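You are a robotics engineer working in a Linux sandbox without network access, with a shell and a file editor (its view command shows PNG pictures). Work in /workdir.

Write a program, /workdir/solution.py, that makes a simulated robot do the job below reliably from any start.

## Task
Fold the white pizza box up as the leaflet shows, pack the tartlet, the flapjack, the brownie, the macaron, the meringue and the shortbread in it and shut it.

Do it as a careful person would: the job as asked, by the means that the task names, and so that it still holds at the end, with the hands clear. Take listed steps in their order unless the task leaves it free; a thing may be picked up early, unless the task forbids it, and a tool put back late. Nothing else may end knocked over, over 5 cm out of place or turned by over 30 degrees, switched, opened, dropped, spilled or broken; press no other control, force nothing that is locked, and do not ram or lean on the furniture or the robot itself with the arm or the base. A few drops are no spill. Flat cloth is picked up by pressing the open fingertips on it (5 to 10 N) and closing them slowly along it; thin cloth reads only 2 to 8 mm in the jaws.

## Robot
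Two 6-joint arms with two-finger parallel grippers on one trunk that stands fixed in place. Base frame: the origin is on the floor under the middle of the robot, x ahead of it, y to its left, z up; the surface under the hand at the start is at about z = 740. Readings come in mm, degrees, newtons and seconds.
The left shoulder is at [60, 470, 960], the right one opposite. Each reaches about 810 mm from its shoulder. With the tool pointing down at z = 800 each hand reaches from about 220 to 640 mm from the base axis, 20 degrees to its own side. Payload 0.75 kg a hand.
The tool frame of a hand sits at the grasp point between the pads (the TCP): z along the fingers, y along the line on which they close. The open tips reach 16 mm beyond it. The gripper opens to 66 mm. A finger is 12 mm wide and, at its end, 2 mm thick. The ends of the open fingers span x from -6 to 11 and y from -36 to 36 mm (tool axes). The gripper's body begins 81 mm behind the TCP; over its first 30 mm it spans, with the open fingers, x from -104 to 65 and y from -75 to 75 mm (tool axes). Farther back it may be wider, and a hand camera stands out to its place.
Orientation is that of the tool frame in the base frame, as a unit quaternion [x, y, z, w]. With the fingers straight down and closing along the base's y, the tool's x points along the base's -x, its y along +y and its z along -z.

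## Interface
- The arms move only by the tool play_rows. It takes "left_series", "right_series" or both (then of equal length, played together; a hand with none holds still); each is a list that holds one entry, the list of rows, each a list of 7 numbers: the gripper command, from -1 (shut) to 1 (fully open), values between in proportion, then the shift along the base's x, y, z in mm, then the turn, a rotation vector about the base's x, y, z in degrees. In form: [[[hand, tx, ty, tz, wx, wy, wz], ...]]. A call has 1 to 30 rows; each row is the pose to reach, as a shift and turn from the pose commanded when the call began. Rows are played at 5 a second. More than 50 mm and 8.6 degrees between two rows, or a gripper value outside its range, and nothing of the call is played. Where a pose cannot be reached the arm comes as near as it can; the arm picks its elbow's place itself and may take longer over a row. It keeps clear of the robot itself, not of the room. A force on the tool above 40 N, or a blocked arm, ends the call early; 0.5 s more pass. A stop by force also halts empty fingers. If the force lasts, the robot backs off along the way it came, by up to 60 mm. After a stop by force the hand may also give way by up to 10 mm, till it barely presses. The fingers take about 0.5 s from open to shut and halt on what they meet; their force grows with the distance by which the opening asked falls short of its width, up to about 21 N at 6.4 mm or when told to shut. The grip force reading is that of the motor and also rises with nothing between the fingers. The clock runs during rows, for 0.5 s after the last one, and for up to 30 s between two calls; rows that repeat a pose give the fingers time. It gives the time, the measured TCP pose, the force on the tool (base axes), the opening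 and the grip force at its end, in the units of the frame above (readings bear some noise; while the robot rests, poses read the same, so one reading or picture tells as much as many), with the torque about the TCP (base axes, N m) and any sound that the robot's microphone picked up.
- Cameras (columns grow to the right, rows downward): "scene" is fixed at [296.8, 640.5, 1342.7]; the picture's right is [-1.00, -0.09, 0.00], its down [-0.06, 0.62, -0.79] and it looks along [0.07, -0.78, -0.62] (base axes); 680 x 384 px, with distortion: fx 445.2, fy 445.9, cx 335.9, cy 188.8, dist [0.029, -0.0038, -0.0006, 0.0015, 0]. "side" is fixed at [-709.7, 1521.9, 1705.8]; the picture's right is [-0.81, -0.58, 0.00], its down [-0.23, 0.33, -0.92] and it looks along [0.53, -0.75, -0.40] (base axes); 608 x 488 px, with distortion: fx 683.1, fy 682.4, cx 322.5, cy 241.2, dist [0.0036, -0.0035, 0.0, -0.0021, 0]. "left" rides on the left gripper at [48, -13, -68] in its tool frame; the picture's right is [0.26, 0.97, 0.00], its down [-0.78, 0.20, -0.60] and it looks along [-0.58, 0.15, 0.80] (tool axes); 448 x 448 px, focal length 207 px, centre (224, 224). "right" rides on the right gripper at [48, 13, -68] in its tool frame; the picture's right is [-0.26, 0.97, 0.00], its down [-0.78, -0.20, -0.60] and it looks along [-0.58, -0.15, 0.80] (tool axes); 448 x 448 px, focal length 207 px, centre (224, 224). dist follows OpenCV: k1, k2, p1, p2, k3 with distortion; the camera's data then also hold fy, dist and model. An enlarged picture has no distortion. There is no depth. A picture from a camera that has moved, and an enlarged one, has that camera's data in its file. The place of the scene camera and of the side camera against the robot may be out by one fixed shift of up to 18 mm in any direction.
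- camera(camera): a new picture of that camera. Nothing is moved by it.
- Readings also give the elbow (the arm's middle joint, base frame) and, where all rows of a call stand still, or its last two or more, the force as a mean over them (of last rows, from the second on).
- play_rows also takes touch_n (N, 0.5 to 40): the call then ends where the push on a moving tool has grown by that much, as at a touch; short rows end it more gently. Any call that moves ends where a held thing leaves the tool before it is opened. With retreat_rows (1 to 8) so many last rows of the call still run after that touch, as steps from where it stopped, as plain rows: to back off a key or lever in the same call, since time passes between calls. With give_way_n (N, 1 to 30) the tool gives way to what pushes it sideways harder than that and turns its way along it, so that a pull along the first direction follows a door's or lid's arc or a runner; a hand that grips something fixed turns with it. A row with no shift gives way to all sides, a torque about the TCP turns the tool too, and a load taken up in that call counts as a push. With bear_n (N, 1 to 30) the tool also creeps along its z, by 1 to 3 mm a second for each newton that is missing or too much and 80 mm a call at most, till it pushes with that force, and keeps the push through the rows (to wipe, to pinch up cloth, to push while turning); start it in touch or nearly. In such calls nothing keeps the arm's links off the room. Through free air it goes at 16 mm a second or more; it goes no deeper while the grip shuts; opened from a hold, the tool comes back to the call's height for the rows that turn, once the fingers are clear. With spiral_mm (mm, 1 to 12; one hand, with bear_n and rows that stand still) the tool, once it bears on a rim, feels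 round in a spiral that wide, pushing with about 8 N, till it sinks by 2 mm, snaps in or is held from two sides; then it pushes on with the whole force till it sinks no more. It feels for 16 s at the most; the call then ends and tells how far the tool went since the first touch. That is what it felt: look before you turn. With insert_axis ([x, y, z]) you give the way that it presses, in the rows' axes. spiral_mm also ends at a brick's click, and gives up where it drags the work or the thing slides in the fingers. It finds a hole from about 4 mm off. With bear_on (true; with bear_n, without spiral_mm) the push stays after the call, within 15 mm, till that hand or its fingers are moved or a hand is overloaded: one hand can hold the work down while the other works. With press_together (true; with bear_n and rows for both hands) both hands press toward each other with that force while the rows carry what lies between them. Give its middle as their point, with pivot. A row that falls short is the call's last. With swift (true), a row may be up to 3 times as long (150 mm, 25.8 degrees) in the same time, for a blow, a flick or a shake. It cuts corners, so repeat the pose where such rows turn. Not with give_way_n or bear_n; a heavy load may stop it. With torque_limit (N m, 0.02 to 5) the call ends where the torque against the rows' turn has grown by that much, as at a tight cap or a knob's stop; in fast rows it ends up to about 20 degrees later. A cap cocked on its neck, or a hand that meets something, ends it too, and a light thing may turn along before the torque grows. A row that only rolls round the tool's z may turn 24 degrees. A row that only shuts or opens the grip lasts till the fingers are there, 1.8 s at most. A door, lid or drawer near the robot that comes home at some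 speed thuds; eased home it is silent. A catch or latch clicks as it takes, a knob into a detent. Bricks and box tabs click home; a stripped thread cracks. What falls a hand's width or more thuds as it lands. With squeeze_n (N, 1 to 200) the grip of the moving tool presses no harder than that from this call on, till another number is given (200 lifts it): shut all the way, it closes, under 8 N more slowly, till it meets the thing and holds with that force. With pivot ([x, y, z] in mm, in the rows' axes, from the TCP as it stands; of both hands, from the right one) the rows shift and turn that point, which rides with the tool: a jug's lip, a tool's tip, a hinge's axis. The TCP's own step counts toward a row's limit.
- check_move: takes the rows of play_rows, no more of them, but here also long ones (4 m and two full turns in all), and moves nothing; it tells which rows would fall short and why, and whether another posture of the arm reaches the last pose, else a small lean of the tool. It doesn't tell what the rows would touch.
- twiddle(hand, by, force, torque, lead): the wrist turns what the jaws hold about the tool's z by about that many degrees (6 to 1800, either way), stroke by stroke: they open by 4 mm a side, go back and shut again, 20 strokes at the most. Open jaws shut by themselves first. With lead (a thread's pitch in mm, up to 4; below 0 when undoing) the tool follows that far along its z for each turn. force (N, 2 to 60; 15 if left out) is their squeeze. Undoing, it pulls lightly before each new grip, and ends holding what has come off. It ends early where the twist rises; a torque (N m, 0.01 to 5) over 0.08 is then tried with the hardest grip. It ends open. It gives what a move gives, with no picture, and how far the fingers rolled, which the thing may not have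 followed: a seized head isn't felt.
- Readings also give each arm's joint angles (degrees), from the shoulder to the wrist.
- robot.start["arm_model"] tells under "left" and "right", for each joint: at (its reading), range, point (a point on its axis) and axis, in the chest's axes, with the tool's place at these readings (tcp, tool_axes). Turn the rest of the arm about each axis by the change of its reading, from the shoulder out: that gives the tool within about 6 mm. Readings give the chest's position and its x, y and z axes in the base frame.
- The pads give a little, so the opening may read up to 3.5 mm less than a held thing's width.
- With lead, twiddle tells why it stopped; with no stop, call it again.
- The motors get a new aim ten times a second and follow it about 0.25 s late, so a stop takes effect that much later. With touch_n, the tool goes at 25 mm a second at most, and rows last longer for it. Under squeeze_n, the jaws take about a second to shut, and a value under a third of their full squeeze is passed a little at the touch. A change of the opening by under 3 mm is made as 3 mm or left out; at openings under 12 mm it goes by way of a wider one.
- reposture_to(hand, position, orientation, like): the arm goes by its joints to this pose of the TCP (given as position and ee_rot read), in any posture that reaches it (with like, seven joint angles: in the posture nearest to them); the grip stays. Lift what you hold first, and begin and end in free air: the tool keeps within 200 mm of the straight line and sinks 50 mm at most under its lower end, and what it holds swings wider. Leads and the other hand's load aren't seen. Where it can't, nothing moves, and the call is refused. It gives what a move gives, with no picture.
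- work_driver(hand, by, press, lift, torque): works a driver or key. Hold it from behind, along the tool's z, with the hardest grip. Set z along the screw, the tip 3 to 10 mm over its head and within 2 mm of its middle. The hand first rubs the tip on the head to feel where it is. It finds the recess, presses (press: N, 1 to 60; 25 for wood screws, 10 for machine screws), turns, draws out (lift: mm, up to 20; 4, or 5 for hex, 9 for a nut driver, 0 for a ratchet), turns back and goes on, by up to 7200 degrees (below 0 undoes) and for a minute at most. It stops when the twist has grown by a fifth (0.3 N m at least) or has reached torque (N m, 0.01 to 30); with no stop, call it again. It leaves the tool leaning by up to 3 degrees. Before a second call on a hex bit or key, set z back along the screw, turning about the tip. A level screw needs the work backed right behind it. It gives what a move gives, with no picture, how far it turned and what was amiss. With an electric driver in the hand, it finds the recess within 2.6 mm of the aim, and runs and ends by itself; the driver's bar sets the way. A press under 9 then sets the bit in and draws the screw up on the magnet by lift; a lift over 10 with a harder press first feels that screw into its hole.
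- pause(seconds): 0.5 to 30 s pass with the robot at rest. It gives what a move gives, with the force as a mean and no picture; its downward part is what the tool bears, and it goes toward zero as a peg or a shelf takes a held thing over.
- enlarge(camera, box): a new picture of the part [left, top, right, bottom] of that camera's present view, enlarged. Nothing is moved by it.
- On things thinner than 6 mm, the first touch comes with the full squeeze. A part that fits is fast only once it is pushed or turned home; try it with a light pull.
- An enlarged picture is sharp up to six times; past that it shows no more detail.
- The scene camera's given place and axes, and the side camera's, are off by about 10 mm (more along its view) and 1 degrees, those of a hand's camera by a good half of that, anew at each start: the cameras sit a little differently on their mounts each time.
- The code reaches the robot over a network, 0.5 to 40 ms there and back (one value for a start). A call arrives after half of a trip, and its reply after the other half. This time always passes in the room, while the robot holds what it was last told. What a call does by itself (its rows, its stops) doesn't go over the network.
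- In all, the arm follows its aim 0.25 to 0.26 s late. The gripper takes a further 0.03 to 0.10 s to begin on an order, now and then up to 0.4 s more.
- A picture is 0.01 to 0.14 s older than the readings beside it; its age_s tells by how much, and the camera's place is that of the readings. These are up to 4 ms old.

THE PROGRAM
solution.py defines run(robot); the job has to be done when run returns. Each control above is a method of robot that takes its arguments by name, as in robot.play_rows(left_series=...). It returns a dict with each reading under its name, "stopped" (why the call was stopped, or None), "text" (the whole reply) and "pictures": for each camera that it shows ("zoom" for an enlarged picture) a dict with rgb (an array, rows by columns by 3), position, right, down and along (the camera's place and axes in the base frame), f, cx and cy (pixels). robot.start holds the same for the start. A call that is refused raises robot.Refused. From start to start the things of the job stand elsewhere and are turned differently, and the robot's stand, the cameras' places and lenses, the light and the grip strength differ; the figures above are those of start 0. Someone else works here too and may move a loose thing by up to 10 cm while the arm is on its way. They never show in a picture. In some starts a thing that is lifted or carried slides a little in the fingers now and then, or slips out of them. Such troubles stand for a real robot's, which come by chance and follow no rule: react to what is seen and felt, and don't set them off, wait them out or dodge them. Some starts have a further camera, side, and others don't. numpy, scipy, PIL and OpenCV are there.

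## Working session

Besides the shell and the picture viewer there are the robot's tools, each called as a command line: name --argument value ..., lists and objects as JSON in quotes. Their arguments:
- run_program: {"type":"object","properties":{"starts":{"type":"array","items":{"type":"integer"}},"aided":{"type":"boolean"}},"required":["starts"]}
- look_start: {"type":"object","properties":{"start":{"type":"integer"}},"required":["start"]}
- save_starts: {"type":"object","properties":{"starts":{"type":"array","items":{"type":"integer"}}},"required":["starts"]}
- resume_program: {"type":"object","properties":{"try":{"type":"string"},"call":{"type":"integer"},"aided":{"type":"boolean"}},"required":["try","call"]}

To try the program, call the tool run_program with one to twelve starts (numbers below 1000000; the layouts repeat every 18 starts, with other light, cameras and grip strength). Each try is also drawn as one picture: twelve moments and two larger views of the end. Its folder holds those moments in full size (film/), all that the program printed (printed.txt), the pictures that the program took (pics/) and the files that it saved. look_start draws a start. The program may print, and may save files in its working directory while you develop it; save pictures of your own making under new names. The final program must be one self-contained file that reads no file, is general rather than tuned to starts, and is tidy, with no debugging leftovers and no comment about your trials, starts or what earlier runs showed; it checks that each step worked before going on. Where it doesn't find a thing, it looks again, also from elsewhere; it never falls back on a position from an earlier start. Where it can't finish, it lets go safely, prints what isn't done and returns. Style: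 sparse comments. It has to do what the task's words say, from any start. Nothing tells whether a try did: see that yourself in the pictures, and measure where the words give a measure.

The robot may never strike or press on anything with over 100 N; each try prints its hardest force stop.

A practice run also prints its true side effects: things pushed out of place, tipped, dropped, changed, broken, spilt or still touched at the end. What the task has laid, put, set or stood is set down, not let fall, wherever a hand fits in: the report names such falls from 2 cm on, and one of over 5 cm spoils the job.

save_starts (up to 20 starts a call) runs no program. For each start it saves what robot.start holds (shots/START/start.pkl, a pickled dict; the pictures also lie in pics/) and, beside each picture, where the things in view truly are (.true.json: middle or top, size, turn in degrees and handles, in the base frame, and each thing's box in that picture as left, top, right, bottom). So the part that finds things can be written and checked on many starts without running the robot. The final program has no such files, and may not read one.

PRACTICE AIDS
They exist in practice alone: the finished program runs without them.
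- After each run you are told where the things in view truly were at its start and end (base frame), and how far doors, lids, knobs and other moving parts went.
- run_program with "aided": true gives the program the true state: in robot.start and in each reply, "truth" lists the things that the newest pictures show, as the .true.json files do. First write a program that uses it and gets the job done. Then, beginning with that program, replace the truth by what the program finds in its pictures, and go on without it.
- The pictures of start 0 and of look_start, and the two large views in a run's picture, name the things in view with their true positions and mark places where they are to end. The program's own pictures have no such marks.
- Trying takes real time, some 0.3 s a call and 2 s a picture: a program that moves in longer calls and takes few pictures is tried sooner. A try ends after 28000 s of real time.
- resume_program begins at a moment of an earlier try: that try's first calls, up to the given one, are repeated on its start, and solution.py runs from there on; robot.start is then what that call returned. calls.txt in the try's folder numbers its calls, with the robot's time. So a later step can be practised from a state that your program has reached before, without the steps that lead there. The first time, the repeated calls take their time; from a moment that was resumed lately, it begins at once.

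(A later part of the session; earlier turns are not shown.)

```bash
cd /workdir; ls runs | tail -15; cat p/h_fold.py
```

```text
105_start46
105_start64
105_start82
106_start117
106_start118
106_start147
106_start148
106_start154
106_start163
106_start164
106_start167
106_start170
106_start172
106_start175
106_start179


# ---------------------------------------------------------------- side walls, wings and the lid's flap

# places along the crease, which way round the hand is, its lean and its greatest tilt
GRIPS = {'near wall': ((0, -70, 50), 1, 0, 48), 'far wall': ((-20, 30, -65), -1, 0, 48), 'near wing': ((0, 35, -35), 1, 0, 48),
         'far wing': ((0, -35, 35), -1, -15, 48), 'flap': ((0, -40, 40), -1, 0, 38)}
# the angle to be reached and the least that will do, the first overbend and the greatest
BENDS = {'wall': (89, 84, 162, 168), 'wing': (96, 92, 168, 180), 'flap': (77.5, 74.5, 128, 150)}
SET = .585    # the part of a bend that the card keeps
ROLL = 38     # the tilt of the hand that a crease needs
BITES = ((21, 0), (27, 0), (27, 3), (27, -3), (24, 0))    # push and yaw at a flat panel, in turn as its edge slips out


def on_flap(angle, radius):
    """The point of a flap's outer face, across its crease and up."""
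    return radius * ray(angle) + CARD / 2 * (ray(angle - 90) + (0, 1))


class Flap:
    """Folds a panel up with one hand: one fingertip holds the card down behind the crease, the other works the panel.
    A stance is that fingertip's x (outward from the crease), the hand's tilt and opening, and its push down and inward."""

    def __init__(self, bench, name):
        self.bench, self.hand, self.name = bench, bench.right, name
        self.places, self.flip, self.lean, self.roll = GRIPS[name]
        _, point, way, outline = PANELS[name]
        self.crease = frame(rot(Z * way), (*point, 0))
        self.length = ((np.array(outline) - point) @ ray(way)).max()
        self.anchor, self.misses = -12 if self.length > 44 else -15, 0
        self.flat = bench.angles[name] < 6    # from here on judged by touch: a slight rise hardly shows in a picture
        self.creased = False
        self.work_at(self.places[0])

    def work_at(self, along):
        """Gives the margin that this place along the crease leaves the hand."""
        self.push, yaw = BITES[self.misses % len(BITES)]
        self.frame, self.felt_at = self.crease @ frame(rot(Z * yaw), (0, along, 0)), None
        self.level = self.skew = self.extra = 0
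        self.lookout = self.pose(-85 - 13 * self.flip, 0, 65, 150)
        stances = (self.anchor, -4, 65), (-28, 14, 50), (-28, 25, 50), (self.anchor, ROLL, 45), (-40, ROLL, 25)
        self.needs = [(self.hand, T) for T in [self.pose(*stance) for stance in stances] + [self.lookout]]
        return self.bench.margin(self.needs, self.bench.box)

    def pose(self, x, tilt, opening, z=CARD):
        lean = self.lean * np.clip((tilt - 13) / 15, 0, 1)
        z += self.level + 2.2 * max(0, sin(tilt)) + 5.1 * abs(sin(lean)) * cos(tilt)
        R = rot(-Y * (tilt + self.skew)) @ rot(X * lean) @ down(-90 * self.flip)
        return self.frame @ tip_pose((x, 0, z), R, -self.flip * opening / 2)

    def on_outer_tip(self, x, opening):
        return self.pose(x, -np.degrees(CARD / opening) - 2, opening, CARD + .035 * opening)

    def tip(self, side):
        return apply(inv(self.frame), self.hand.tip(side * self.flip))

    def play(self, stances, shut=False, **options):
        path = []
        for stance in np.array(stances, float):
            n = int(max(1, *np.ceil(abs(stance - self.stance)[:3] / (8, 6, 8))))
            path += list(np.linspace(self.stance, stance, n + 1)[1:])
            self.stance = stance
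        self.hand.play([self.pose(*s[:3]) for s in path], [0 if shut else s[2] for s in path],
                       [self.frame[:3, :3] @ (-s[4], 0, -s[3]) for s in path], finger=-self.flip, **options)

    def press(self, stances, force, inward=0, **options):
        self.play([(*s, force + self.extra, inward) for s in stances], **options)
        self.extra = np.clip(self.extra + .6 * (force - self.hand.arm.force[2]), -6, 14)

    def feel(self):
        """Finds the table's height and slope for this hand by touching it with each fingertip."""
        opening = min(65.5, self.length - self.anchor + 6)
        flat = -np.degrees(CARD / opening)
        self.level, self.skew, self.extra = 0, 0, 3
        self.hand.land(self.pose(self.anchor, flat - 2, opening, 8), opening)
        self.hand.go(self.on_outer_tip(self.anchor, opening), push=-10 * Z, finger=self.flip)
        self.outer_z, self.stance = self.tip(1)[2], np.array([self.anchor, flat - 2, opening, 0, 0])
        self.play([(self.anchor, flat + 2, opening, 12, 0)])
        self.inner_z = self.tip(-1)[2]
        if self.inner_z > CARD + 5.5:
            self.bench.room.misread[self.hand.arm.name][0] -= 5
            raise Blocked('the robot keeps the hand off the table')
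        self.level, self.felt_at = self.inner_z - CARD, self.bench.pose
        self.skew = np.degrees((self.outer_z - self.level) / opening)

    def bite(self):
        """Takes the panel by its cut edge and rolls the hand up; gives the likely angle and its doubt."""
        hand, flat, x = self.hand, self.flat, self.anchor
        if self.felt_at is None or np.linalg.norm(self.felt_at - self.bench.pose) > 45:
            self.feel()
            hand.arm.rise(6, squeeze_n=200)
        span = self.length - x
        wide, tilt = min(65.5, span + 6), -np.degrees(CARD / span)
        start = self.on_outer_tip(x + span + 5 - wide, wide)
        hand.go(shift(z=6) @ start, wide, step=18, hold=1)
        hand.arm.settle(1, 1.5)
        hand.play([start] * 2 + [self.on_outer_tip(x - d, span) for d in (1, 3, 4)], [wide] * 2 + [span] * 3,
                  np.array([(0, 0, -7)] * 2 + [(-3, 0, -7)] * 3) @ self.frame[:3, :3].T, finger=self.flip)
        force, inward = (self.push, 3.5 if 'far' in self.name else 7) if flat else (17, 5)
        x, squeeze = self.tip(-1)[0], .4 * force + inward / 2 if flat else 12
        self.stance = np.array([x, tilt - 2, span, 8, 2])
        tilt += -.15 if flat else 1.5
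        for _ in range(3):
            self.press([(x, tilt, span)], force - 3, 2)
            outer, inner = self.tip(1)[2] - self.outer_z, self.tip(-1)[2] - self.inner_z
            if not flat or inner < .3 and outer < .25 and abs(hand.arm.force[2] - force + 3) < 5:
                break
            tilt -= np.degrees((outer - inner) / span) + .1 * np.sign(outer - inner) * (max(outer, inner) > .25)
        self.press([(x, tilt, span)] * 4, force - 3, inward / 2, shut=True, squeeze_n=squeeze)
        rolls = [np.linspace(a, b, 9)[1:] for a, b in ((-3, -1), (-1, 3), (3, 9), (9, 15), (15, 21), (21, 25))]
        roll = self.roll
        while roll > ROLL and self.bench.margin([(hand, self.pose(x, roll, 20))], self.bench.box) < 0:
            roll -= 2
        for tilts in rolls if flat else np.linspace(2, roll, 12).reshape(4, 3):
            width, x, tilt = hand.arm.width, self.tip(-1)[0], self.stance[1]
            if width < (span - 10 if flat else .8):
                break
            self.stance[[0, 2]] = x, width
            self.press([(x - (.6 if flat else 1) * (k + 1) / len(tilts), a,
                         max(width - 14 * (cos(tilt + 4) - cos(a + 4)), min(width, 2.6))) for k, a in enumerate(tilts)],
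                       *((force, inward) if width > 8 else (8, 0)), shut=True)
        else:
            self.bench.pause(2)
        tilt, width = self.stance[1], hand.arm.width
        self.let_go()
        self.flat = 0 < tilt < 25 if flat else width < .8 and tilt < 30
        self.creased = not flat and .8 < width < 6
        if flat:
            return (14.5, 3) if width > span - 10 else (np.interp(tilt, (12, 25), (0, 7)), 3) if tilt > 0 else (15, 15)
        return (24.5 + 1.6 * (self.length - width), 5) if width > 20 else (71, 6) if width > .8 else (6, 10)

    def let_go(self):
        x, tilt, width = self.tip(-1)[0], self.stance[1], self.hand.arm.width
        rest, self.stance = self.anchor if width > 20 else -3, np.array([x, tilt, width, 10, 0])
        self.play([(x, tilt, width + 4, 6, 0), (x, tilt, width + 6, 5, 0), (x, .8 * tilt, max(width + 6, 52), 5, 0),
                   ((x + rest) / 2, tilt / 3, 64, 6, 0), (rest, 0, 64, 6, 0), (rest, 0, 64, 6, -2)], squeeze_n=200)
        self.hand.arm.rise(8)

    def overbend(self, top):
        """Bends the standing panel on toward the top angle and holds it there; gives the angle that it aimed at."""
        hand, rest = self.hand, self.bench.angles[self.name]
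        x, stances = max(self.length * cos(rest) - 53, -self.length - 12), []
        for angle in np.linspace(rest, top, 12):
            reaches = [on_flap(angle, radius) - (x, 4) for radius in np.arange(self.length - 8, 12, -1)]
            reach = next((d for d in reaches if heading(d) < ROLL and np.linalg.norm(d) > 14), None)
            if reach is not None:
                stances.append((x, heading(reach), min(65, np.linalg.norm(reach))))
                reached = angle
        hand.go(self.pose(x, 15, 65, self.length), 65)
        hand.land(self.pose(x, 15, 65, 8), tries=1)
        self.stance, self.extra = np.array([x, 15, 65, 0, 0]), 2
        self.press([(x, 15, 65)] * 2, 23)
        for k in range(0, len(stances), 4):
            self.press(stances[k:k + 4], 23)
        self.bench.pause(4)
        x = self.tip(-1)[0]
        self.press([(x, *s[1:]) for s in stances[:1:-1]] + [(x, 20, 65)], 12)
        hand.go(self.pose(x, 20, 65, 10), hold=1)
        hand.go(self.pose(x, 15, 65, self.length + 25), step=18)
        return reached

    def fold(self, wishes=()):
        bench, name, overbends = self.bench, self.name, 0
        target, least, top, greatest = BENDS[name.split()[-1]]
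        for _ in range(20):
            if bench.angles[name] > least - 3 * (overbends > 2) and bench.doubts[name] < 3:
                return bench.settle({} if 'wall' in name else {name: min(bench.angles[name], target)})
            bench.ready(self.hand, self.lookout, self.needs, wishes)
            if bench.margin(self.needs, bench.box) < 0:
                self.work_at(max(self.places, key=self.work_at))
                bench.ready(self.hand, self.lookout, self.needs, wishes)
            angle, reached = bench.angles[name], 0
            try:
                if angle < (56 if self.creased else 68):
                    bench.expect(name, *self.bite())
                elif angle < least:
                    reached, overbends = self.overbend(top), overbends + 1
                    bench.expect(name, max(angle, SET * reached - 4), 7)
                    for ear in NAMES:
                        if PANELS[ear][0] == name:
                            bench.expect(ear, min(bench.angles[ear], -5), 8)
            except Blocked:
                self.hand.back_off(66)
                bench.expect(name, max(angle, min(angle + 12, 45)), 20)
            bench.pose_doubt = (10, 3)
            self.hand.go(self.lookout, 65)
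            bench.sight(self.hand)
            if reached and angle < target - 14 < bench.angles[name]:
                bench.check_moved(self.hand, name, angle, target - 14)
            if self.flat:
                self.misses += 1
                self.work_at(self.places[self.misses // 2 % len(self.places)])
            if reached == top:
                top = min(top + np.clip((target - bench.angles[name]) / SET, 0, 7), greatest)
        raise Failed(f'the {name} would not stay folded')


# ---------------------------------------------------------------- the ears

class Ear:
    """Folds an ear in: one fingertip holds the card down while the other sweeps round the ear's crease.
    Points are taken from that crease, x outward across the box and y outward along it."""

    def __init__(self, bench, name):
        self.bench, self.hand, self.name = bench, bench.right, name
        self.signs = np.sign(PANELS[name][1])
        self.flip, self.top = 1, 159 if 'back' in name else 154
        if self.hand.roll(self.pose(np.array([-33, -27]), np.array([-22, 36]))) > 90:
            self.flip = -1

    def pose(self, anchor, tip, z=0, lean=0):
        span = np.linalg.norm(tip - anchor)
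        tilt = min(7, np.degrees(5 / span)) if lean else np.interp(span, (9, 30), (3, 7))
        R = (rot(Z * heading((tip - anchor) * self.signs)) @ rot(-Y * tilt) @ rot(-X * lean * self.signs.prod())
             @ down(-90 * self.flip))
        return tip_pose((*(anchor + (101.5, 103.2)) * self.signs, CARD + z + 5 * sin(lean)), R, -self.flip * span / 2)

    def path(self):
        """The next stroke: the anchor, the other fingertip's points, the hand's lean and the angle that it leaves."""
        rest = self.bench.angles[self.name]
        if rest < 58:
            anchor, first, last, leaves = (np.array([-36, 5]), np.interp(rest, (-40, -8), (8, 25)), 84, 38) if rest < 20 else \
                (np.array([-33, -27]), np.interp(rest, (20, 40), (60, 72)), 130, 70)
            ways = ray(np.linspace(first, last, 13)).T
            spans = np.clip(np.hypot(ways @ anchor, 10) - ways @ anchor, 11, 65)
            return anchor, anchor + spans[:, None] * ways, 0, leaves
        points = [12 * ray(rest + 90) + 9 * ray(rest)]
        anchor = np.array([-28, max(-56, points[0][1] - np.sqrt(65 ** 2 - (points[0][0] + 28) ** 2))])
        for angle in np.linspace(rest, self.top, 14):
            point = np.interp(angle, (rest, 120), (14, 28)) * ray(angle + 90)
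            points.append(point + ray(angle) * (CARD / 2 + 8 * abs(sin(angle - heading(point - anchor)))))
        return anchor, np.array(points), 10, max(86, rest + 3)

    @property
    def needs(self):
        anchor, points, lean, _ = self.path()
        return [(self.hand, self.pose(anchor, point, z, lean)) for point, z in
                ((points[0], 0), (points[4], 0), (points[8], 0), (points[-1], 0), (points[0], 70))]

    def stroke(self):
        anchor, points, lean, leaves = self.path()
        hand, poses = self.hand, [self.pose(anchor, point, 0, lean) for point in points]
        spans = np.linalg.norm(points - anchor, axis=1)
        hand.fly(poses[0], spans[0])
        hand.land(shift(z=8) @ poses[0], tries=1)
        hand.play(poses[:1] * 2 + poses + poses[-1:], np.r_[spans[0], spans[0], spans, spans[-1]], -20 * Z, finger=-self.flip)
        self.bench.pause(4)
        back = [*range(len(poses) - 2, 2, -1), 0 if lean else 2]
        hand.play([poses[k] for k in back], spans[back], -10 * Z, finger=-self.flip)
        hand.arm.rise(8)
        return leaves

    def fold(self, wishes):
        bench = self.bench
        lookout = self.pose(np.array([-33, -27]), np.array([-22, 36]), 120)
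        least = 84.5 if 'back' in self.name else 81    # a back ear that sticks out jams the back wall
        for strokes in range(9):
            if bench.angles[self.name] > (least if strokes < 5 else 80) and bench.doubts[self.name] < 4:
                return bench.settle({self.name: min(bench.angles[self.name], 88)})
            self.top += 4 * (bench.angles[self.name] > 76 and self.top < 166)
            bench.ready(self.hand, lookout, self.needs, wishes)
            try:
                bench.expect(self.name, self.stroke(), 14)
            except Blocked:
                self.hand.back_off(60)
                bench.expect(self.name, 50, 25)
            self.hand.visit(lookout, 65)
            bench.sight(self.hand)
        raise Failed(f'the {self.name} would not stay folded')
```

```bash
cd /workdir; diff p_old7/h_fold.py p/h_fold.py; cat fw.py; cat lg.py
```

```text
12,13c12
< # N of squeeze on a flat panel's edge and of inward push, taken in turn as the edge slips out
< NEAR_BITES, FAR_BITES = ((12, 7), (12, 7), (10, 7)), ((9.5, 3), (12, 7), (10.5, 4))
---
> BITES = ((21, 0), (27, 0), (27, 3), (27, -3), (24, 0))    # push and yaw at a flat panel, in turn as its edge slips out
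32d30
<         self.bites = FAR_BITES if 'far' in name else NEAR_BITES
33a32
>         self.creased = False
38c37,38
<         self.frame, self.felt_at = self.crease @ shift(y=along), None
---
>         self.push, yaw = BITES[self.misses % len(BITES)]
>         self.frame, self.felt_at = self.crease @ frame(rot(Z * yaw), (0, along, 0)), None
99,100c99,100
<         squeeze, inward = self.bites[self.misses % len(self.bites)] if flat else (12, 5)
<         x, force = self.tip(-1)[0], 21 if flat else 17
---
>         force, inward = (self.push, 3.5 if 'far' in self.name else 7) if flat else (17, 5)
>         x, squeeze = self.tip(-1)[0], .4 * force + inward / 2 if flat else 12
110c110
<         rolls = ([-2, -1], [0, 1.5, 3], [5, 7, 9], [11, 13, 15], [17, 19, 21], [23, 25])
---
>         rolls = [np.linspace(a, b, 9)[1:] for a, b in ((-3, -1), (-1, 3), (3, 9), (9, 15), (15, 21), (21, 25))]
126a127
>         self.creased = not flat and .8 < width < 6
173c174
<                 if angle < 60:
---
>                 if angle < (56 if self.creased else 68):
186a188,189
>             if reached and angle < target - 14 < bench.angles[name]:
>                 bench.check_moved(self.hand, name, angle, target - 14)
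import sys,glob,re
name=sys.argv[2]
for d in sorted(glob.glob(sys.argv[1])):
    L=open(d+'/log.txt').read().split('\n'); pose=None; out=[]
    for i,l in enumerate(L):
        w=l.split()
        if len(w)>6 and w[2]=='see': pose=w[4:7]
        if ' bite '+name in l:
            m=re.search(r'tilt (\S+) w (\S+) x (\S+)',l)
            nx=next((x for x in L[i:] if ' see ' in x),''); t=re.search(r'(\w+) (-?\d+)\((-?\w+)\)',nx)
            if not out: out.append('@'+','.join(pose))
            out.append('t%s w%.0f x%.0f>%s(%s)'%(m[1],float(m[2]),float(m[3]),*(t.groups()[1:] if t else '??')))
    print(d[5:].replace('_start',' '),' | '.join(out[:7]),len(out)-1)
"""python3 lg.py RUN from-regex [to-regex] [-s]: the log in short; -s keeps sightings (truth only)"""
import sys,re
a=[x for x in sys.argv[1:] if x[0]!='-']; L=open(f'/workdir/runs/{a[0]}/log.txt').read().split('\n')
i=next((k for k,l in enumerate(L) if re.search(a[1],l)),len(L)) if len(a)>1 else 0
j=next((k for k,l in enumerate(L) if k>i and re.search(a[2],l)),len(L)) if len(a)>2 else len(L)
n=0
for l in L[i:j]:
    if not l.startswith('#'): continue
    w=l.split()
    if len(w)>2 and w[2] in('see','BLIND') and '-a' not in sys.argv:
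        n+=1
        if n>1 or '-s' not in sys.argv: continue
    else: n=0
    print(re.sub(' +',' ',l)[:150])
```

```bash
cd /workdir; for p in 'near wall' 'far wall' 'near wing' 'far wing' 'flap'; do echo "== $p"; python3 fw.py 'runs/106*' "$p" | cut -c1-220; done
```

```text
== near wall
106 117 @433,-300,194 | t25 w49 x-4>14(11) | t48 w44 x-7>29(29) | t48 w39 x-7>41(39) | t48 w3 x1>73(73) 4
106 118 @374,-349,171 | t9 w48 x-14>-7(0) | t15 w20 x-4>-7(-1) | t9 w36 x-9>-7(0) | t15 w26 x-1>-7(0) | t9 w33 x-4>-7(0) | t21 w20 x-4>-7(0) 9
106 147 @459,-162,172 | t25 w53 x-9>18(12) | t48 w44 x-5>30(31) | t48 w15 x-5>57(57) | t48 w3 x-0>74(74) 4
106 148 @425,-213,190 | t21 w50 x-3>4(6) | t25 w52 x-6>17(16) | t48 w42 x-3>33(34) | t48 w41 x-3>34(36) | t48 w2 x-1>74(74) 5
106 154 @379,-301,170 | t9 w18 x-3>-14(0) | t9 w0 x-3>-14(-2) | t15 w25 x-1>-14(-2) | t15 w15 x-2>-14(-1) | t15 w18 x-1>-14(-2) | t25 w0 x-3>-14(-1) 9
106 163 @418,-224,174 | t25 w47 x-5>-4(-3) | t48 w44 x-5>-5(-3) | t48 w13 x-2>-6(-3) | t48 w3 x0>-6(-3) 4
106 164 @512,-357,155 | t21 w40 x-7>4(5) | t25 w52 x-7>17(16) | t48 w42 x-1>33(33) | t48 w2 x-6>77(77) 4
106 167 @392,-151,180 | t21 w14 x-2>4(4) | t25 w45 x0>9(13) | t48 w44 x-2>30(32) | t48 w40 x-3>36(39) | t48 w37 x-1>42(41) | t48 w2 x0>73(73) 6
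106 170 @419,-223,179 | t25 w0 x4>-5(-6) | t48 w44 x-6>-9(-6) | t48 w3 x-7>-9(-6) 3
106 172 @380,-352,172 | t25 w0 x4>-14(3) | t48 w44 x-4>-14(4) | t48 w41 x0>-14(4) | t48 w39 x1>-14(3) | t48 w4 x1>-14(0) 5
106 175 @421,-349,179 | t15 w36 x-9>-2(-1) | t25 w53 x-9>-2(-1) | t48 w43 x-6>-2(-1) | t48 w3 x-2>-2(-1) 4
106 179 @419,-131,170 | t25 w53 x-7>19(12) | t48 w44 x-5>27(30) | t48 w35 x-0>44(44) | t48 w3 x-1>72(72) 4
== far wall
106 117 @420,-288,175 | t15 w31 x-33>-5(-8) | t15 w13 x-19>-5(-8) | t15 w21 x-27>-5(-8) | t25 w56 x-30>-3(-8) | t48 w42 x-37>-3(-8) | t48 w3 x-20>-4(-8) 6
106 118 @292,-297,172 | t15 w30 x-30>-0(0) | t15 w15 x-29>2(2) | t25 w57 x-26>17(15) | t48 w42 x-20>31(33) | t48 w3 x-14>72(72) 5
106 147 @408,-210,180 | t25 w56 x-23>-21(-19) | t48 w43 x-19>-22(-19) | t48 w2 x-24>-22(-19) 3
106 148 @380,-228,181 | t21 w36 x-26>-5(-6) | t25 w54 x-34>-5(-6) | t48 w44 x-27>-5(-6) | t48 w3 x-15>-5(-6) 4
106 154 @293,-298,171 | t15 w22 x-22>-1(0) | t15 w20 x-27>0(1) | t15 w15 x-29>0(1) | t25 w57 x-39>15(15) | t48 w42 x-28>30(30) | t48 w3 x-12>71(72) 6
106 163 @376,-200,179 | t15 w31 x-24>2(0) | t21 w12 x-22>4(4) | t25 w56 x-21>16(18) | t48 w42 x-12>38(36) | t48 w3 x-12>74(73) 5
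106 164 @517,-358,156 | t15 w26 x-13>-5(-8) | t25 w56 x-20>-5(-8) | t48 w43 x-21>-5(-8) | t48 w2 x-16>-5(-8) 4
106 167 @307,-116,187 | t15 w30 x-17>-0(0) | t25 w53 x-16>14(13) | t48 w43 x-20>37(35) | t48 w3 x-14>73(72) 4
106 170 @351,-144,180 | t15 w30 x-8>-1(0) | t25 w52 x-10>17(12) | t48 w44 x-10>31(31) | t48 w2 x-11>76(76) 4
106 172 @291,-299,171 | t25 w0 x-31>10(8) | t48 w40 x-21>37(36) | t48 w2 x-19>72(72) 3
106 175 @363,-258,169 | t25 w56 x-23>17(14) | t48 w43 x-16>33(32) | t48 w3 x-14>72(72) 3
106 179 @396,-210,168 | t25 w56 x-17>-2(-28) | t48 w44 x-13>-2(-28) | t48 w36 x-14>-2(-28) | t48 w3 x-9>-2(-28) 4
== near wing
106 117 @455,-167,173 | t9 w24 x-14>-7(0) | t15 w10 x-2>-3(0) | t-1 w42 x-1>1(1) | t23 w0 x11>-1(0) | t15 w0 x8>0(0) | t15 w15 x-6>-8(0) 17
106 118 @312,-192,197 | t15 w16 x-2>1(0) | t9 w23 x-7>-5(0) | t9 w44 x-8>-0(0) | t9 w24 x-6>-0(0) | t15 w12 x0>-7(0) | t9 w36 x-18>-6(0) 20
106 147 @386,-104,188 | t15 w22 x-10>-0(0) | t15 w44 x-4>3(5) | t25 w45 x-9>18(18) | t48 w34 x-6>35(37) | t48 w2 x-5>77(77) 5
106 148 @396,-125,185 | t25 w44 x-8>15(14) | t48 w38 x-8>37(38) | t48 w3 x-0>75(71) 3
106 154 @312,-184,196 | t15 w19 x-4>2(3) | t25 w37 x-12>16(17) 2
106 163 @412,-85,178 | t15 w19 x-3>1(0) | t15 w18 x-6>1(0) | t15 w0 x7>0(0) | t15 w0 x4>0(0) | t15 w17 x-5>-5(0) | t15 w16 x-4>-6(0) 11
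106 164 @380,-131,203 | t21 w19 x-4>13(5) | t25 w46 x-8>16(18) | t48 w34 x-3>42(36) | t48 w3 x-2>76(73) 4
106 167 @397,-36,180 | t9 w29 x-10>-1(0) | t9 w20 x-14>-1(0) | t15 w0 x6>0(0) | t9 w21 x-7>-0(0) | t15 w1 x2>-2(0) | t15 w0 x6>-1(0) 19
106 170 @448,-100,168 | t15 w21 x-5>-1(0) | t15 w16 x-7>0(0) | t9 w28 x-10>2(0) | t21 w28 x-6>9(7) | t25 w49 x-22>15(21) | t48 w36 x-16>48(47) 7
106 172 @349,-357,191 | t25 w44 x-9>15(13) | t48 w36 x-5>26(32) | t48 w3 x-4>70(67) 3
106 175 @389,-107,186 | t25 w48 x-14>18(15) | t48 w36 x-11>27(32) | t48 w24 x-14>49(48) | t48 w3 x-11>74(74) 4
106 179 @462,-59,164 | t25 w45 x-9>17(13) | t48 w36 x-4>34(33) | t48 w3 x-7>69(66) 3
== far wing
106 117 @352,-159,179 | t9 w19 x-24>0(0) | t25 w45 x-40>16(17) | t48 w34 x-30>31(30) | t48 w3 x-23>68(67) 4
106 118 @362,-195,167 | t15 w0 x-39>1(1) | t21 w0 x-50>10(6) | t25 w49 x-44>20(20) | t48 w2 x-23>74(74) 4
106 147 @356,-123,161 | t15 w11 x-16>2(4) | t25 w50 x-26>16(19) | t48 w33 x-17>49(47) | t48 w3 x-13>72(71) 4
106 148 @362,-143,179 | t15 w0 x-43>1(3) | t25 w50 x-43>16(19) | t48 w34 x-30>47(47) | t48 w2 x-22>79(78) 4
106 154 @363,-195,167 | t9 w15 x-29>1(0) | t15 w0 x-32>1(0) | t9 w16 x-25>0(1) | t15 w0 x-30>1(0) | t15 w0 x-27>1(1) | t15 w0 x-35>0(0) 12
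106 163 @366,-115,162 | t15 w0 x-17>-0(0) | t15 w24 x-20>2(5) | t25 w49 x-32>23(20) | t21 w44 x-18>29(27) | t15 w43 x-15>28(28) | t15 w43 x-21>26(30) 8
106 164 @489,-187,179 | t15 w18 x-18>-0(1) | t25 w50 x-36>20(18) | t48 w35 x-28>46(46) | t48 w3 x-21>73(72) 4
106 167 @369,-52,168 | t9 w40 x-17>8(0) | t15 w23 x-20>3(3) | t25 w47 x-14>20(16) | t48 w35 x-14>34(37) | t48 w2 x-14>75(74) 5
106 170 @363,-122,161 | t9 w30 x-20>1(0) | t9 w38 x-22>0(0) | t9 w36 x-14>-0(0) | t9 w36 x-14>0(0) | t9 w25 x-17>0(0) | t9 w14 x-13>-0(1) 10
106 172 @361,-196,167 | t15 w0 x-28>0(0) | t21 w0 x-35>6(6) | t25 w50 x-51>22(19) | t21 w43 x-34>12(27) | t-1 w44 x-8>28(27) | t48 w2 x-24>76(76) 6
106 175 @379,-138,172 | t25 w50 x-26>20(16) | t48 w33 x-20>37(36) | t48 w3 x-16>72(71) 3
106 179 @356,-127,161 | t21 w20 x-19>12(6) | t25 w45 x-19>30(29) | t15 w37 x-15>7(32) | t-1 w38 x-17>35(32) | t48 w2 x-15>78(77) 5
== flap
106 117 @447,-178,175 | t25 w48 x-12>15(15) | t38 w36 x-7>27(27) | t38 w4 x-6>56(58) 3
106 118 @332,-281,185 | t25 w50 x-19>16(16) | t38 w36 x-6>29(29) | t38 w3 x-8>68(67) 3
106 147 @385,-123,190 | t25 w47 x-14>15(15) | t38 w36 x-6>28(27) | t38 w30 x-2>27(38) | t38 w2 x-5>73(72) 4
106 148 @352,-142,178 | t25 w49 x-16>15(16) | t38 w36 x-11>26(30) | t38 w30 x-3>36(39) | t38 w3 x-6>76(75) 4
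106 154 @328,-238,185 | t25 w49 x-19>16(16) | t38 w36 x-9>28(27) | t38 w3 x-5>69(68) 3
106 163 @407,-103,179 | t25 w49 x-13>16(15) | t38 w36 x-4>28(28) | t38 w30 x-5>30(39) | t38 w3 x-5>69(68) 4
106 164 @477,-187,178 | t25 w48 x-11>15(15) | t38 w36 x-0>26(27) | t38 w30 x-1>36(39) | t38 w2 x-6>66(70) 4
106 167 @386,-51,180 | t25 w46 x-9>15(14) | t38 w36 x-4>27(27) | t38 w30 x-4>29(39) | t38 w2 x-3>66(69) 4
106 170 @443,-110,169 | t25 w47 x-10>17(15) | t38 w36 x-4>27(28) | t38 w20 x-10>48(45) | t38 w3 x-5>69(68) 4
106 172 @329,-205,173 | t25 w49 x-15>16(16) | t38 w35 x-7>27(29) | t38 w29 x-7>36(39) | t38 w2 x-12>69(70) 4
106 175 @374,-131,167 | t25 w48 x-12>16(15) | t38 w36 x-8>28(26) | t38 w31 x-8>38(37) | t38 w2 x-0>65(68) 4
106 179 @455,-73,164 | t25 w47 x-10>15(14) | t38 w36 x-2>26(28) | t38 w30 x-1>27(37) | t38 w2 x-4>69(68) 4
```

```bash
cd /workdir; for p in 'near wall' 'far wall' 'near wing' 'far wing' 'flap'; do echo "== $p"; python3 fw.py 'runs/104*' "$p" | cut -c1-200; done
```

```text
== near wall
104 110 @511,-355,154 | t25 w52 x-7>17(12) | t48 w44 x-1>30(32) | t48 w39 x1>42(40) | t48 w39 x-6>42(40) | t48 w2 x-7>75(75) 5
104 118 @381,-321,172 | t9 w40 x-14>-11(-1) | t15 w35 x-8>-10(1) | t9 w42 x-14>-10(-0) | t15 w33 x-6>-10(3) | t15 w32 x-9>-9(3) | t25 w52 x-7>-9(4) 8
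104 146 @511,-354,154 | t25 w52 x-6>17(12) | t48 w44 x-3>28(32) | t48 w34 x-2>46(45) | t48 w3 x-1>73(73) 4
104 147 @459,-162,172 | t25 w54 x-9>18(12) | t48 w44 x-4>30(31) | t48 w38 x-7>41(40) | t48 w3 x-2>72(73) 4
104 148 @425,-213,190 | t25 w55 x-10>17(13) | t48 w44 x-8>31(31) | t48 w39 x-3>45(40) | t48 w3 x-1>73(74) 4
104 150 @412,-229,168 | t25 w52 x-8>-2(-3) | t48 w44 x-2>-2(-3) | t48 w39 x-1>-2(-3) | t48 w6 x0>-2(-3) 4
104 151 @379,-206,200 | t25 w52 x-7>15(12) | t48 w44 x-4>32(31) | t48 w3 x1>67(67) 3
104 153 @434,-297,194 | t25 w53 x-7>17(13) | t48 w44 x-6>29(30) | t48 w35 x-2>44(44) | t48 w3 x3>73(74) 4
104 154 @393,-320,170 | t21 w20 x-1>4(4) | t25 w45 x-7>9(13) | t48 w44 x-2>27(31) | t48 w38 x-7>43(41) | t48 w3 x2>72(72) 5
104 155 @417,-124,191 | t25 w52 x-6>17(12) | t48 w44 x-5>28(32) | t35 w0 x6>20(13) | t48 w44 x-8>32(32) | t48 w40 x-1>36(38) | t48 w40 x-1>40(39) 7
104 158 @402,-258,183 | t25 w51 x-6>16(12) | t48 w44 x-4>25(29) | t48 w3 x-2>76(73) 3
104 160 @395,-232,181 | t25 w52 x-6>19(12) | t48 w44 x-3>27(30) | t48 w42 x-2>34(36) | t48 w2 x-1>73(73) 4
== far wall
104 110 @519,-357,155 | t25 w57 x-15>-5(-6) | t48 w43 x-20>-5(-6) | t48 w25 x-21>-5(-6) | t48 w3 x-16>-5(-6) 4
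104 118 @290,-295,171 | t15 w18 x-26>-0(0) | t15 w42 x-35>1(0) | t15 w32 x-18>-0(0) | t21 w31 x-20>10(5) | t25 w49 x-34>14(15) | t48 w42 x-17>31(31) 7
104 146 @527,-358,154 | t25 w54 x-20>-5(-17) | t48 w44 x-19>-5(-17) | t48 w36 x-13>-5(-17) | t48 w3 x-10>-5(-17) 4
104 147 @410,-209,180 | t21 w41 x-30>-21(-22) | t25 w56 x-35>-22(-22) | t48 w41 x-14>-23(-22) | t48 w2 x-12>-25(-22) 4
104 148 @358,-233,179 | t25 w54 x-51>-8(-6) | t48 w41 x-21>-8(-6) | t48 w3 x-16>-8(-6) 3
104 150 @336,-252,189 | t25 w0 x-26>12(9) | t48 w44 x-28>27(26) | t48 w35 x-23>45(45) | t48 w3 x-21>73(72) 4
104 151 @380,-217,150 | t25 w57 x-18>-5(-15) | t48 w44 x-11>-5(-15) | t48 w4 x-7>-5(-15) 3
104 153 @431,-287,175 | t21 w27 x-32>-10(-16) | t25 w55 x-43>-10(-16) | t48 w42 x-27>-10(-16) | t48 w3 x-23>-10(-16) 4
104 154 @292,-296,171 | t15 w24 x-27>-0(0) | t15 w7 x-23>0(0) | t15 w0 x-30>1(0) | t15 w31 x-25>1(0) | t15 w18 x-15>1(0) | t15 w36 x-36>-0(0) 12
104 155 @380,-178,182 | t25 w56 x-22>-5(-5) | t48 w43 x-21>-5(-5) | t48 w34 x-19>-5(-5) | t48 w3 x-12>-5(-5) 4
104 158 @351,-248,185 | t25 w56 x-23>-5(0) | t48 w43 x-18>-5(0) | t48 w3 x-10>-5(0) 3
104 160 @330,-238,182 | t25 w0 x-23>-5(-9) | t48 w44 x-26>-5(-9) | t48 w37 x-22>-5(-9) | t48 w3 x-13>-5(-9) 4
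== near wing
104 110 @382,-132,203 | t25 w48 x-22>19(16) | t48 w35 x-8>38(35) | t48 w2 x-0>68(69) 3
104 118 @299,-188,197 | t3 w27 x-14>-1(1) | t9 w26 x-11>-1(0) | t9 w31 x-9>0(0) | t9 w27 x-6>0(0) | t9 w37 x-17>-1(0) | t9 w34 x-12>-1(0) 20
104 146 @539,-175,168 | t9 w43 x-22>13(0) | t25 w46 x-8>18(14) | t48 w35 x-5>29(34) | t48 w2 x-0>71(69) 4
104 147 @378,-99,190 | t25 w47 x-12>18(15) | t48 w36 x-8>26(34) | t48 w3 x-1>71(73) 3
104 148 @401,-127,185 | t25 w48 x-14>17(16) | t48 w35 x-4>40(35) | t48 w12 x-4>63(58) 3
104 150 @384,-284,185 | t25 w46 x-10>18(14) | t48 w36 x-4>28(33) | t48 w3 x-10>73(71) 3
104 151 @421,-114,178 | t21 w22 x-8>11(6) | t25 w47 x-11>23(19) | t48 w35 x-6>36(35) | t48 w3 x-4>75(72) 4
104 153 @382,-158,190 | t25 w44 x-7>17(14) | t48 w36 x-10>31(33) | t48 w2 x-5>77(76) 3
104 154 @302,-189,198 | t9 w25 x-14>-1(0) | t15 w12 x1>-0(0) | t15 w19 x-5>1(0) | t15 w11 x3>1(0) | t-1 w31 x-15>-6(0) | t10 w0 x-2>-6(0) 20
104 155 @427,-90,174 | t25 w45 x-9>16(14) | t48 w35 x-6>31(34) | t48 w25 x-7>53(50) | t48 w3 x-3>74(74) 4
104 158 @418,-117,179 | t25 w46 x-10>17(14) | t48 w36 x-15>30(31) | t48 w3 x-9>70(69) 3
104 160 @390,-139,186 | t25 w45 x-9>18(14) | t48 w35 x-7>30(34) | t48 w3 x-2>74(73) 3
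== far wing
104 110 @373,-140,175 | t21 w13 x-32>5(5) | t25 w47 x-58>16(18) | t48 w33 x-24>36(38) | t48 w3 x-14>74(73) 4
104 118 @277,-83,179 | t15 w8 x-29>0(3) | t25 w50 x-52>19(19) | t48 w33 x-25>37(38) | t48 w2 x-15>78(78) 4
104 146 @542,-194,168 | t25 w0 x-32>14(10) | t48 w36 x-26>35(35) | t48 w2 x-28>79(78) 3
104 147 @360,-121,161 | t15 w22 x-20>-0(0) | t15 w13 x-28>1(2) | t25 w50 x-26>16(17) | t48 w15 x-23>62(61) 4
104 148 @361,-149,178 | t21 w0 x-35>9(5) | t25 w48 x-52>16(20) | t48 w33 x-30>50(50) | t48 w3 x-22>77(76) 4
104 150 @335,-144,162 | t15 w24 x-13>4(2) | t25 w47 x-31>22(17) | t48 w33 x-26>26(33) | t48 w3 x-26>68(68) 4
104 151 @365,-125,168 | t25 w46 x-29>15(14) | t48 w33 x-22>35(34) | t48 w3 x-18>81(80) 3
104 153 @347,-157,179 | t15 w19 x-36>-0(0) | t25 w50 x-43>16(16) | t48 w32 x-34>34(34) | t48 w3 x-28>72(71) 4
104 154 @284,-83,186 | t9 w42 x-28>-0(0) | t9 w12 x-31>0(0) | t9 w1 x-28>2(1) | t9 w15 x-40>1(0) | t15 w8 x-32>1(0) | t15 w24 x-34>1(0) 11
104 155 @365,-108,156 | t15 w32 x-19>14(3) | t25 w50 x-28>20(18) | t48 w33 x-17>36(37) | t48 w3 x-10>72(71) 4
104 158 @363,-135,167 | t9 w14 x-17>-0(0) | t15 w14 x-26>1(2) | t25 w49 x-20>16(16) | t48 w33 x-20>36(35) | t48 w3 x-18>73(73) 5
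104 160 @338,-146,161 | t21 w31 x-32>13(7) | t25 w47 x-32>27(22) | t48 w29 x-19>44(43) | t48 w2 x-24>75(75) 4
== flap
104 110 @460,-196,180 | t25 w48 x-10>15(16) | t38 w35 x-7>28(28) | t38 w30 x-1>34(38) | t38 w2 x-7>66(69) 4
104 118 @279,-145,183 | t25 w49 x-18>15(15) | t38 w35 x-12>28(32) | t38 w3 x-13>66(65) 3
104 146 @533,-192,168 | t25 w46 x-9>15(15) | t38 w36 x-10>28(27) | t38 w31 x-1>28(36) | t38 w2 x-5>65(68) 4
104 147 @382,-117,191 | t25 w49 x-12>15(15) | t38 w36 x-7>23(29) | t38 w30 x-3>30(38) | t38 w2 x-6>71(71) 4
104 148 @354,-147,177 | t25 w48 x-14>15(16) | t38 w36 x-5>26(28) | t38 w28 x-2>39(40) | t38 w2 x-6>70(69) 4
104 150 @298,-119,190 | t25 w46 x-10>16(15) | t38 w36 x-7>25(27) | t38 w30 x-14>27(38) | t38 w2 x-7>70(70) 4
104 151 @416,-131,180 | t25 w47 x-11>15(14) | t38 w36 x-4>27(26) | t38 w30 x-5>28(36) | t38 w2 x-4>68(72) 4
104 153 @320,-151,176 | t25 w49 x-15>15(16) | t38 w35 x-11>27(28) | t38 w30 x-8>27(38) | t38 w2 x-9>72(71) 4
104 154 @333,-210,173 | t25 w50 x-20>16(16) | t38 w36 x-10>25(28) | t38 w3 x-4>67(67) 3
104 155 @423,-108,174 | t25 w48 x-12>15(15) | t38 w36 x-4>27(28) | t38 w31 x-2>28(37) | t38 w2 x-3>70(70) 4
104 158 @416,-132,179 | t25 w48 x-10>16(15) | t38 w36 x-0>27(28) | t38 w30 x-3>27(38) | t38 w3 x-3>68(67) 4
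104 160 @389,-139,167 | t25 w48 x-14>15(15) | t38 w36 x-13>26(26) | t38 w32 x-9>38(36) | t38 w2 x-1>66(69) 4
```

```bash
cd /workdir; grep -n ' see ' runs/106_start179/log.txt | cut -c1-260 | awk 'NR<=70' | sed 's/  */ /g' | cut -c1-230 | awk 'NR%2==0'
```

```text
8:#91 110s see r 422 -131 169 d3 0.96/151 nwa 19(12)?
12:#119 153s see r 431 -133 168 d3 0.95/115 nwa 44(44)
16:#147 197s see r 434 -132 168 d3 0.92/113 nwa 83(85) nfea -6(-6) nbea -5(-6)?
21:#172 235s see r 396 -210 168 d4 0.95/116 nfea -3(-28)? nbea -5(-28)?
26:#210 290s see r 382 -206 166 d12 0.95/144 nfea -2(-28)? nbea -5(-28)? fwa 29(29)
30:#240 335s see r 365 -203 165 d4 0.93/74 nfea -2(-28)? nbea -5(-28)? fwa 72(73)
35:#269 379s see r 361 -204 165 d2 0.92/86 nfea -1(-28)? nbea -5(-28)? fwa 88(88) ffea -12(-13)? fbea -13(-13)
39:#282 394s see r 361 -203 164 d2 0.84/164* nwa 87(77) nfea 1(-19) nbea -5(-28)? fbea -13(-13)
43:#300 416s see r 361 -201 163 d2 0.85/142 nfea 97(-20) nbea -5(-28)? fbea -13(-13)
45:#314 438s see r 355 -212 165 d13 0.93/90 nbea -5(-28)? ffea 34(33)
47:#336 476s see r 356 -219 164 d4 0.94/104* nbea -5(-28)? ffea 84(83)
49:#349 498s see r 358 -217 165 d3 0.94/74* nbea -5(-28)? fbea 41(39)
51:#371 535s see r 364 -214 166 d3 0.93/84* nbea -5(-28)? fbea 87(86)
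56:#395 573s see r 408 -204 167 d12 0.88/162 nwa 80(91) nbea 42(34)
58:#417 610s see r 410 -196 165 d5 0.90/163 nwa 81(85) nbea 87(84)
64:#438 635s see r 414 -194 165 d4 0.81/70* nwa 96(89) fwa 88(89)
69:#478 690s see l 360 -124 162 d2 0.82/131* nwa 85(86) fwa 86(86) front 36(35) rim 10(24)? inner 16(3)? nfea 91(-28) ffea 84(84)
76:#529 756s see r 356 -127 161 d2 0.83/139*
82:#574 817s see r 360 -126 160 d5 0.86/176 fwi 20(15)?
88:#611 870s see r 454 -78 165 d6 0.94/185 fwi 30(29)
92:#634 899s see r 452 -75 164 d0 0.84/194 fwi 12(32)
97:#666 940s see r 457 -74 164 d4 0.85/158 fwi 78(77)
101:#685 966s see r 455 -73 164 d2 0.89/78
106:#721 1020s see r 458 -66 164 d8 0.93/114 flap 26(28)?
110:#749 1063s see r 460 -57 164 d2 0.82/61* flap 69(68)
114:#776 1104s see r 460 -58 164 d1 0.81/64* flap 78(76)
118:#801 1142s see r 462 -59 164 d0 0.84/189 nwi 17(13)
122:#830 1186s see r 464 -59 165 d2 0.79/137* nwi 69(66)
127:#850 1215s see r 462 -59 165 d1 0.89/54
131:#882 1284s see l 463 -60 168 d3 0.73/175* back 14(-0)? lid 31(12)?
134:#903 1318s see r 460 -58 168 d3 0.72/54* back 11(14)? lid 10(8)? fbea 100(100)
136:#917 1341s see r 463 -47 167 d4 0.70/204* back 11(14) lid 12(8) nbea 93(92)
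139:#941 1390s see l 462 -50 167 d4 0.77/175* back 40(14)? lid 12(12)?
163:#1067 1576s see l 342 -2 167 d0 0.86/165 lid 12(12)
166:#1086 1602s see l 342 -2 167 d0 0.95/164 lid 71(70)
```

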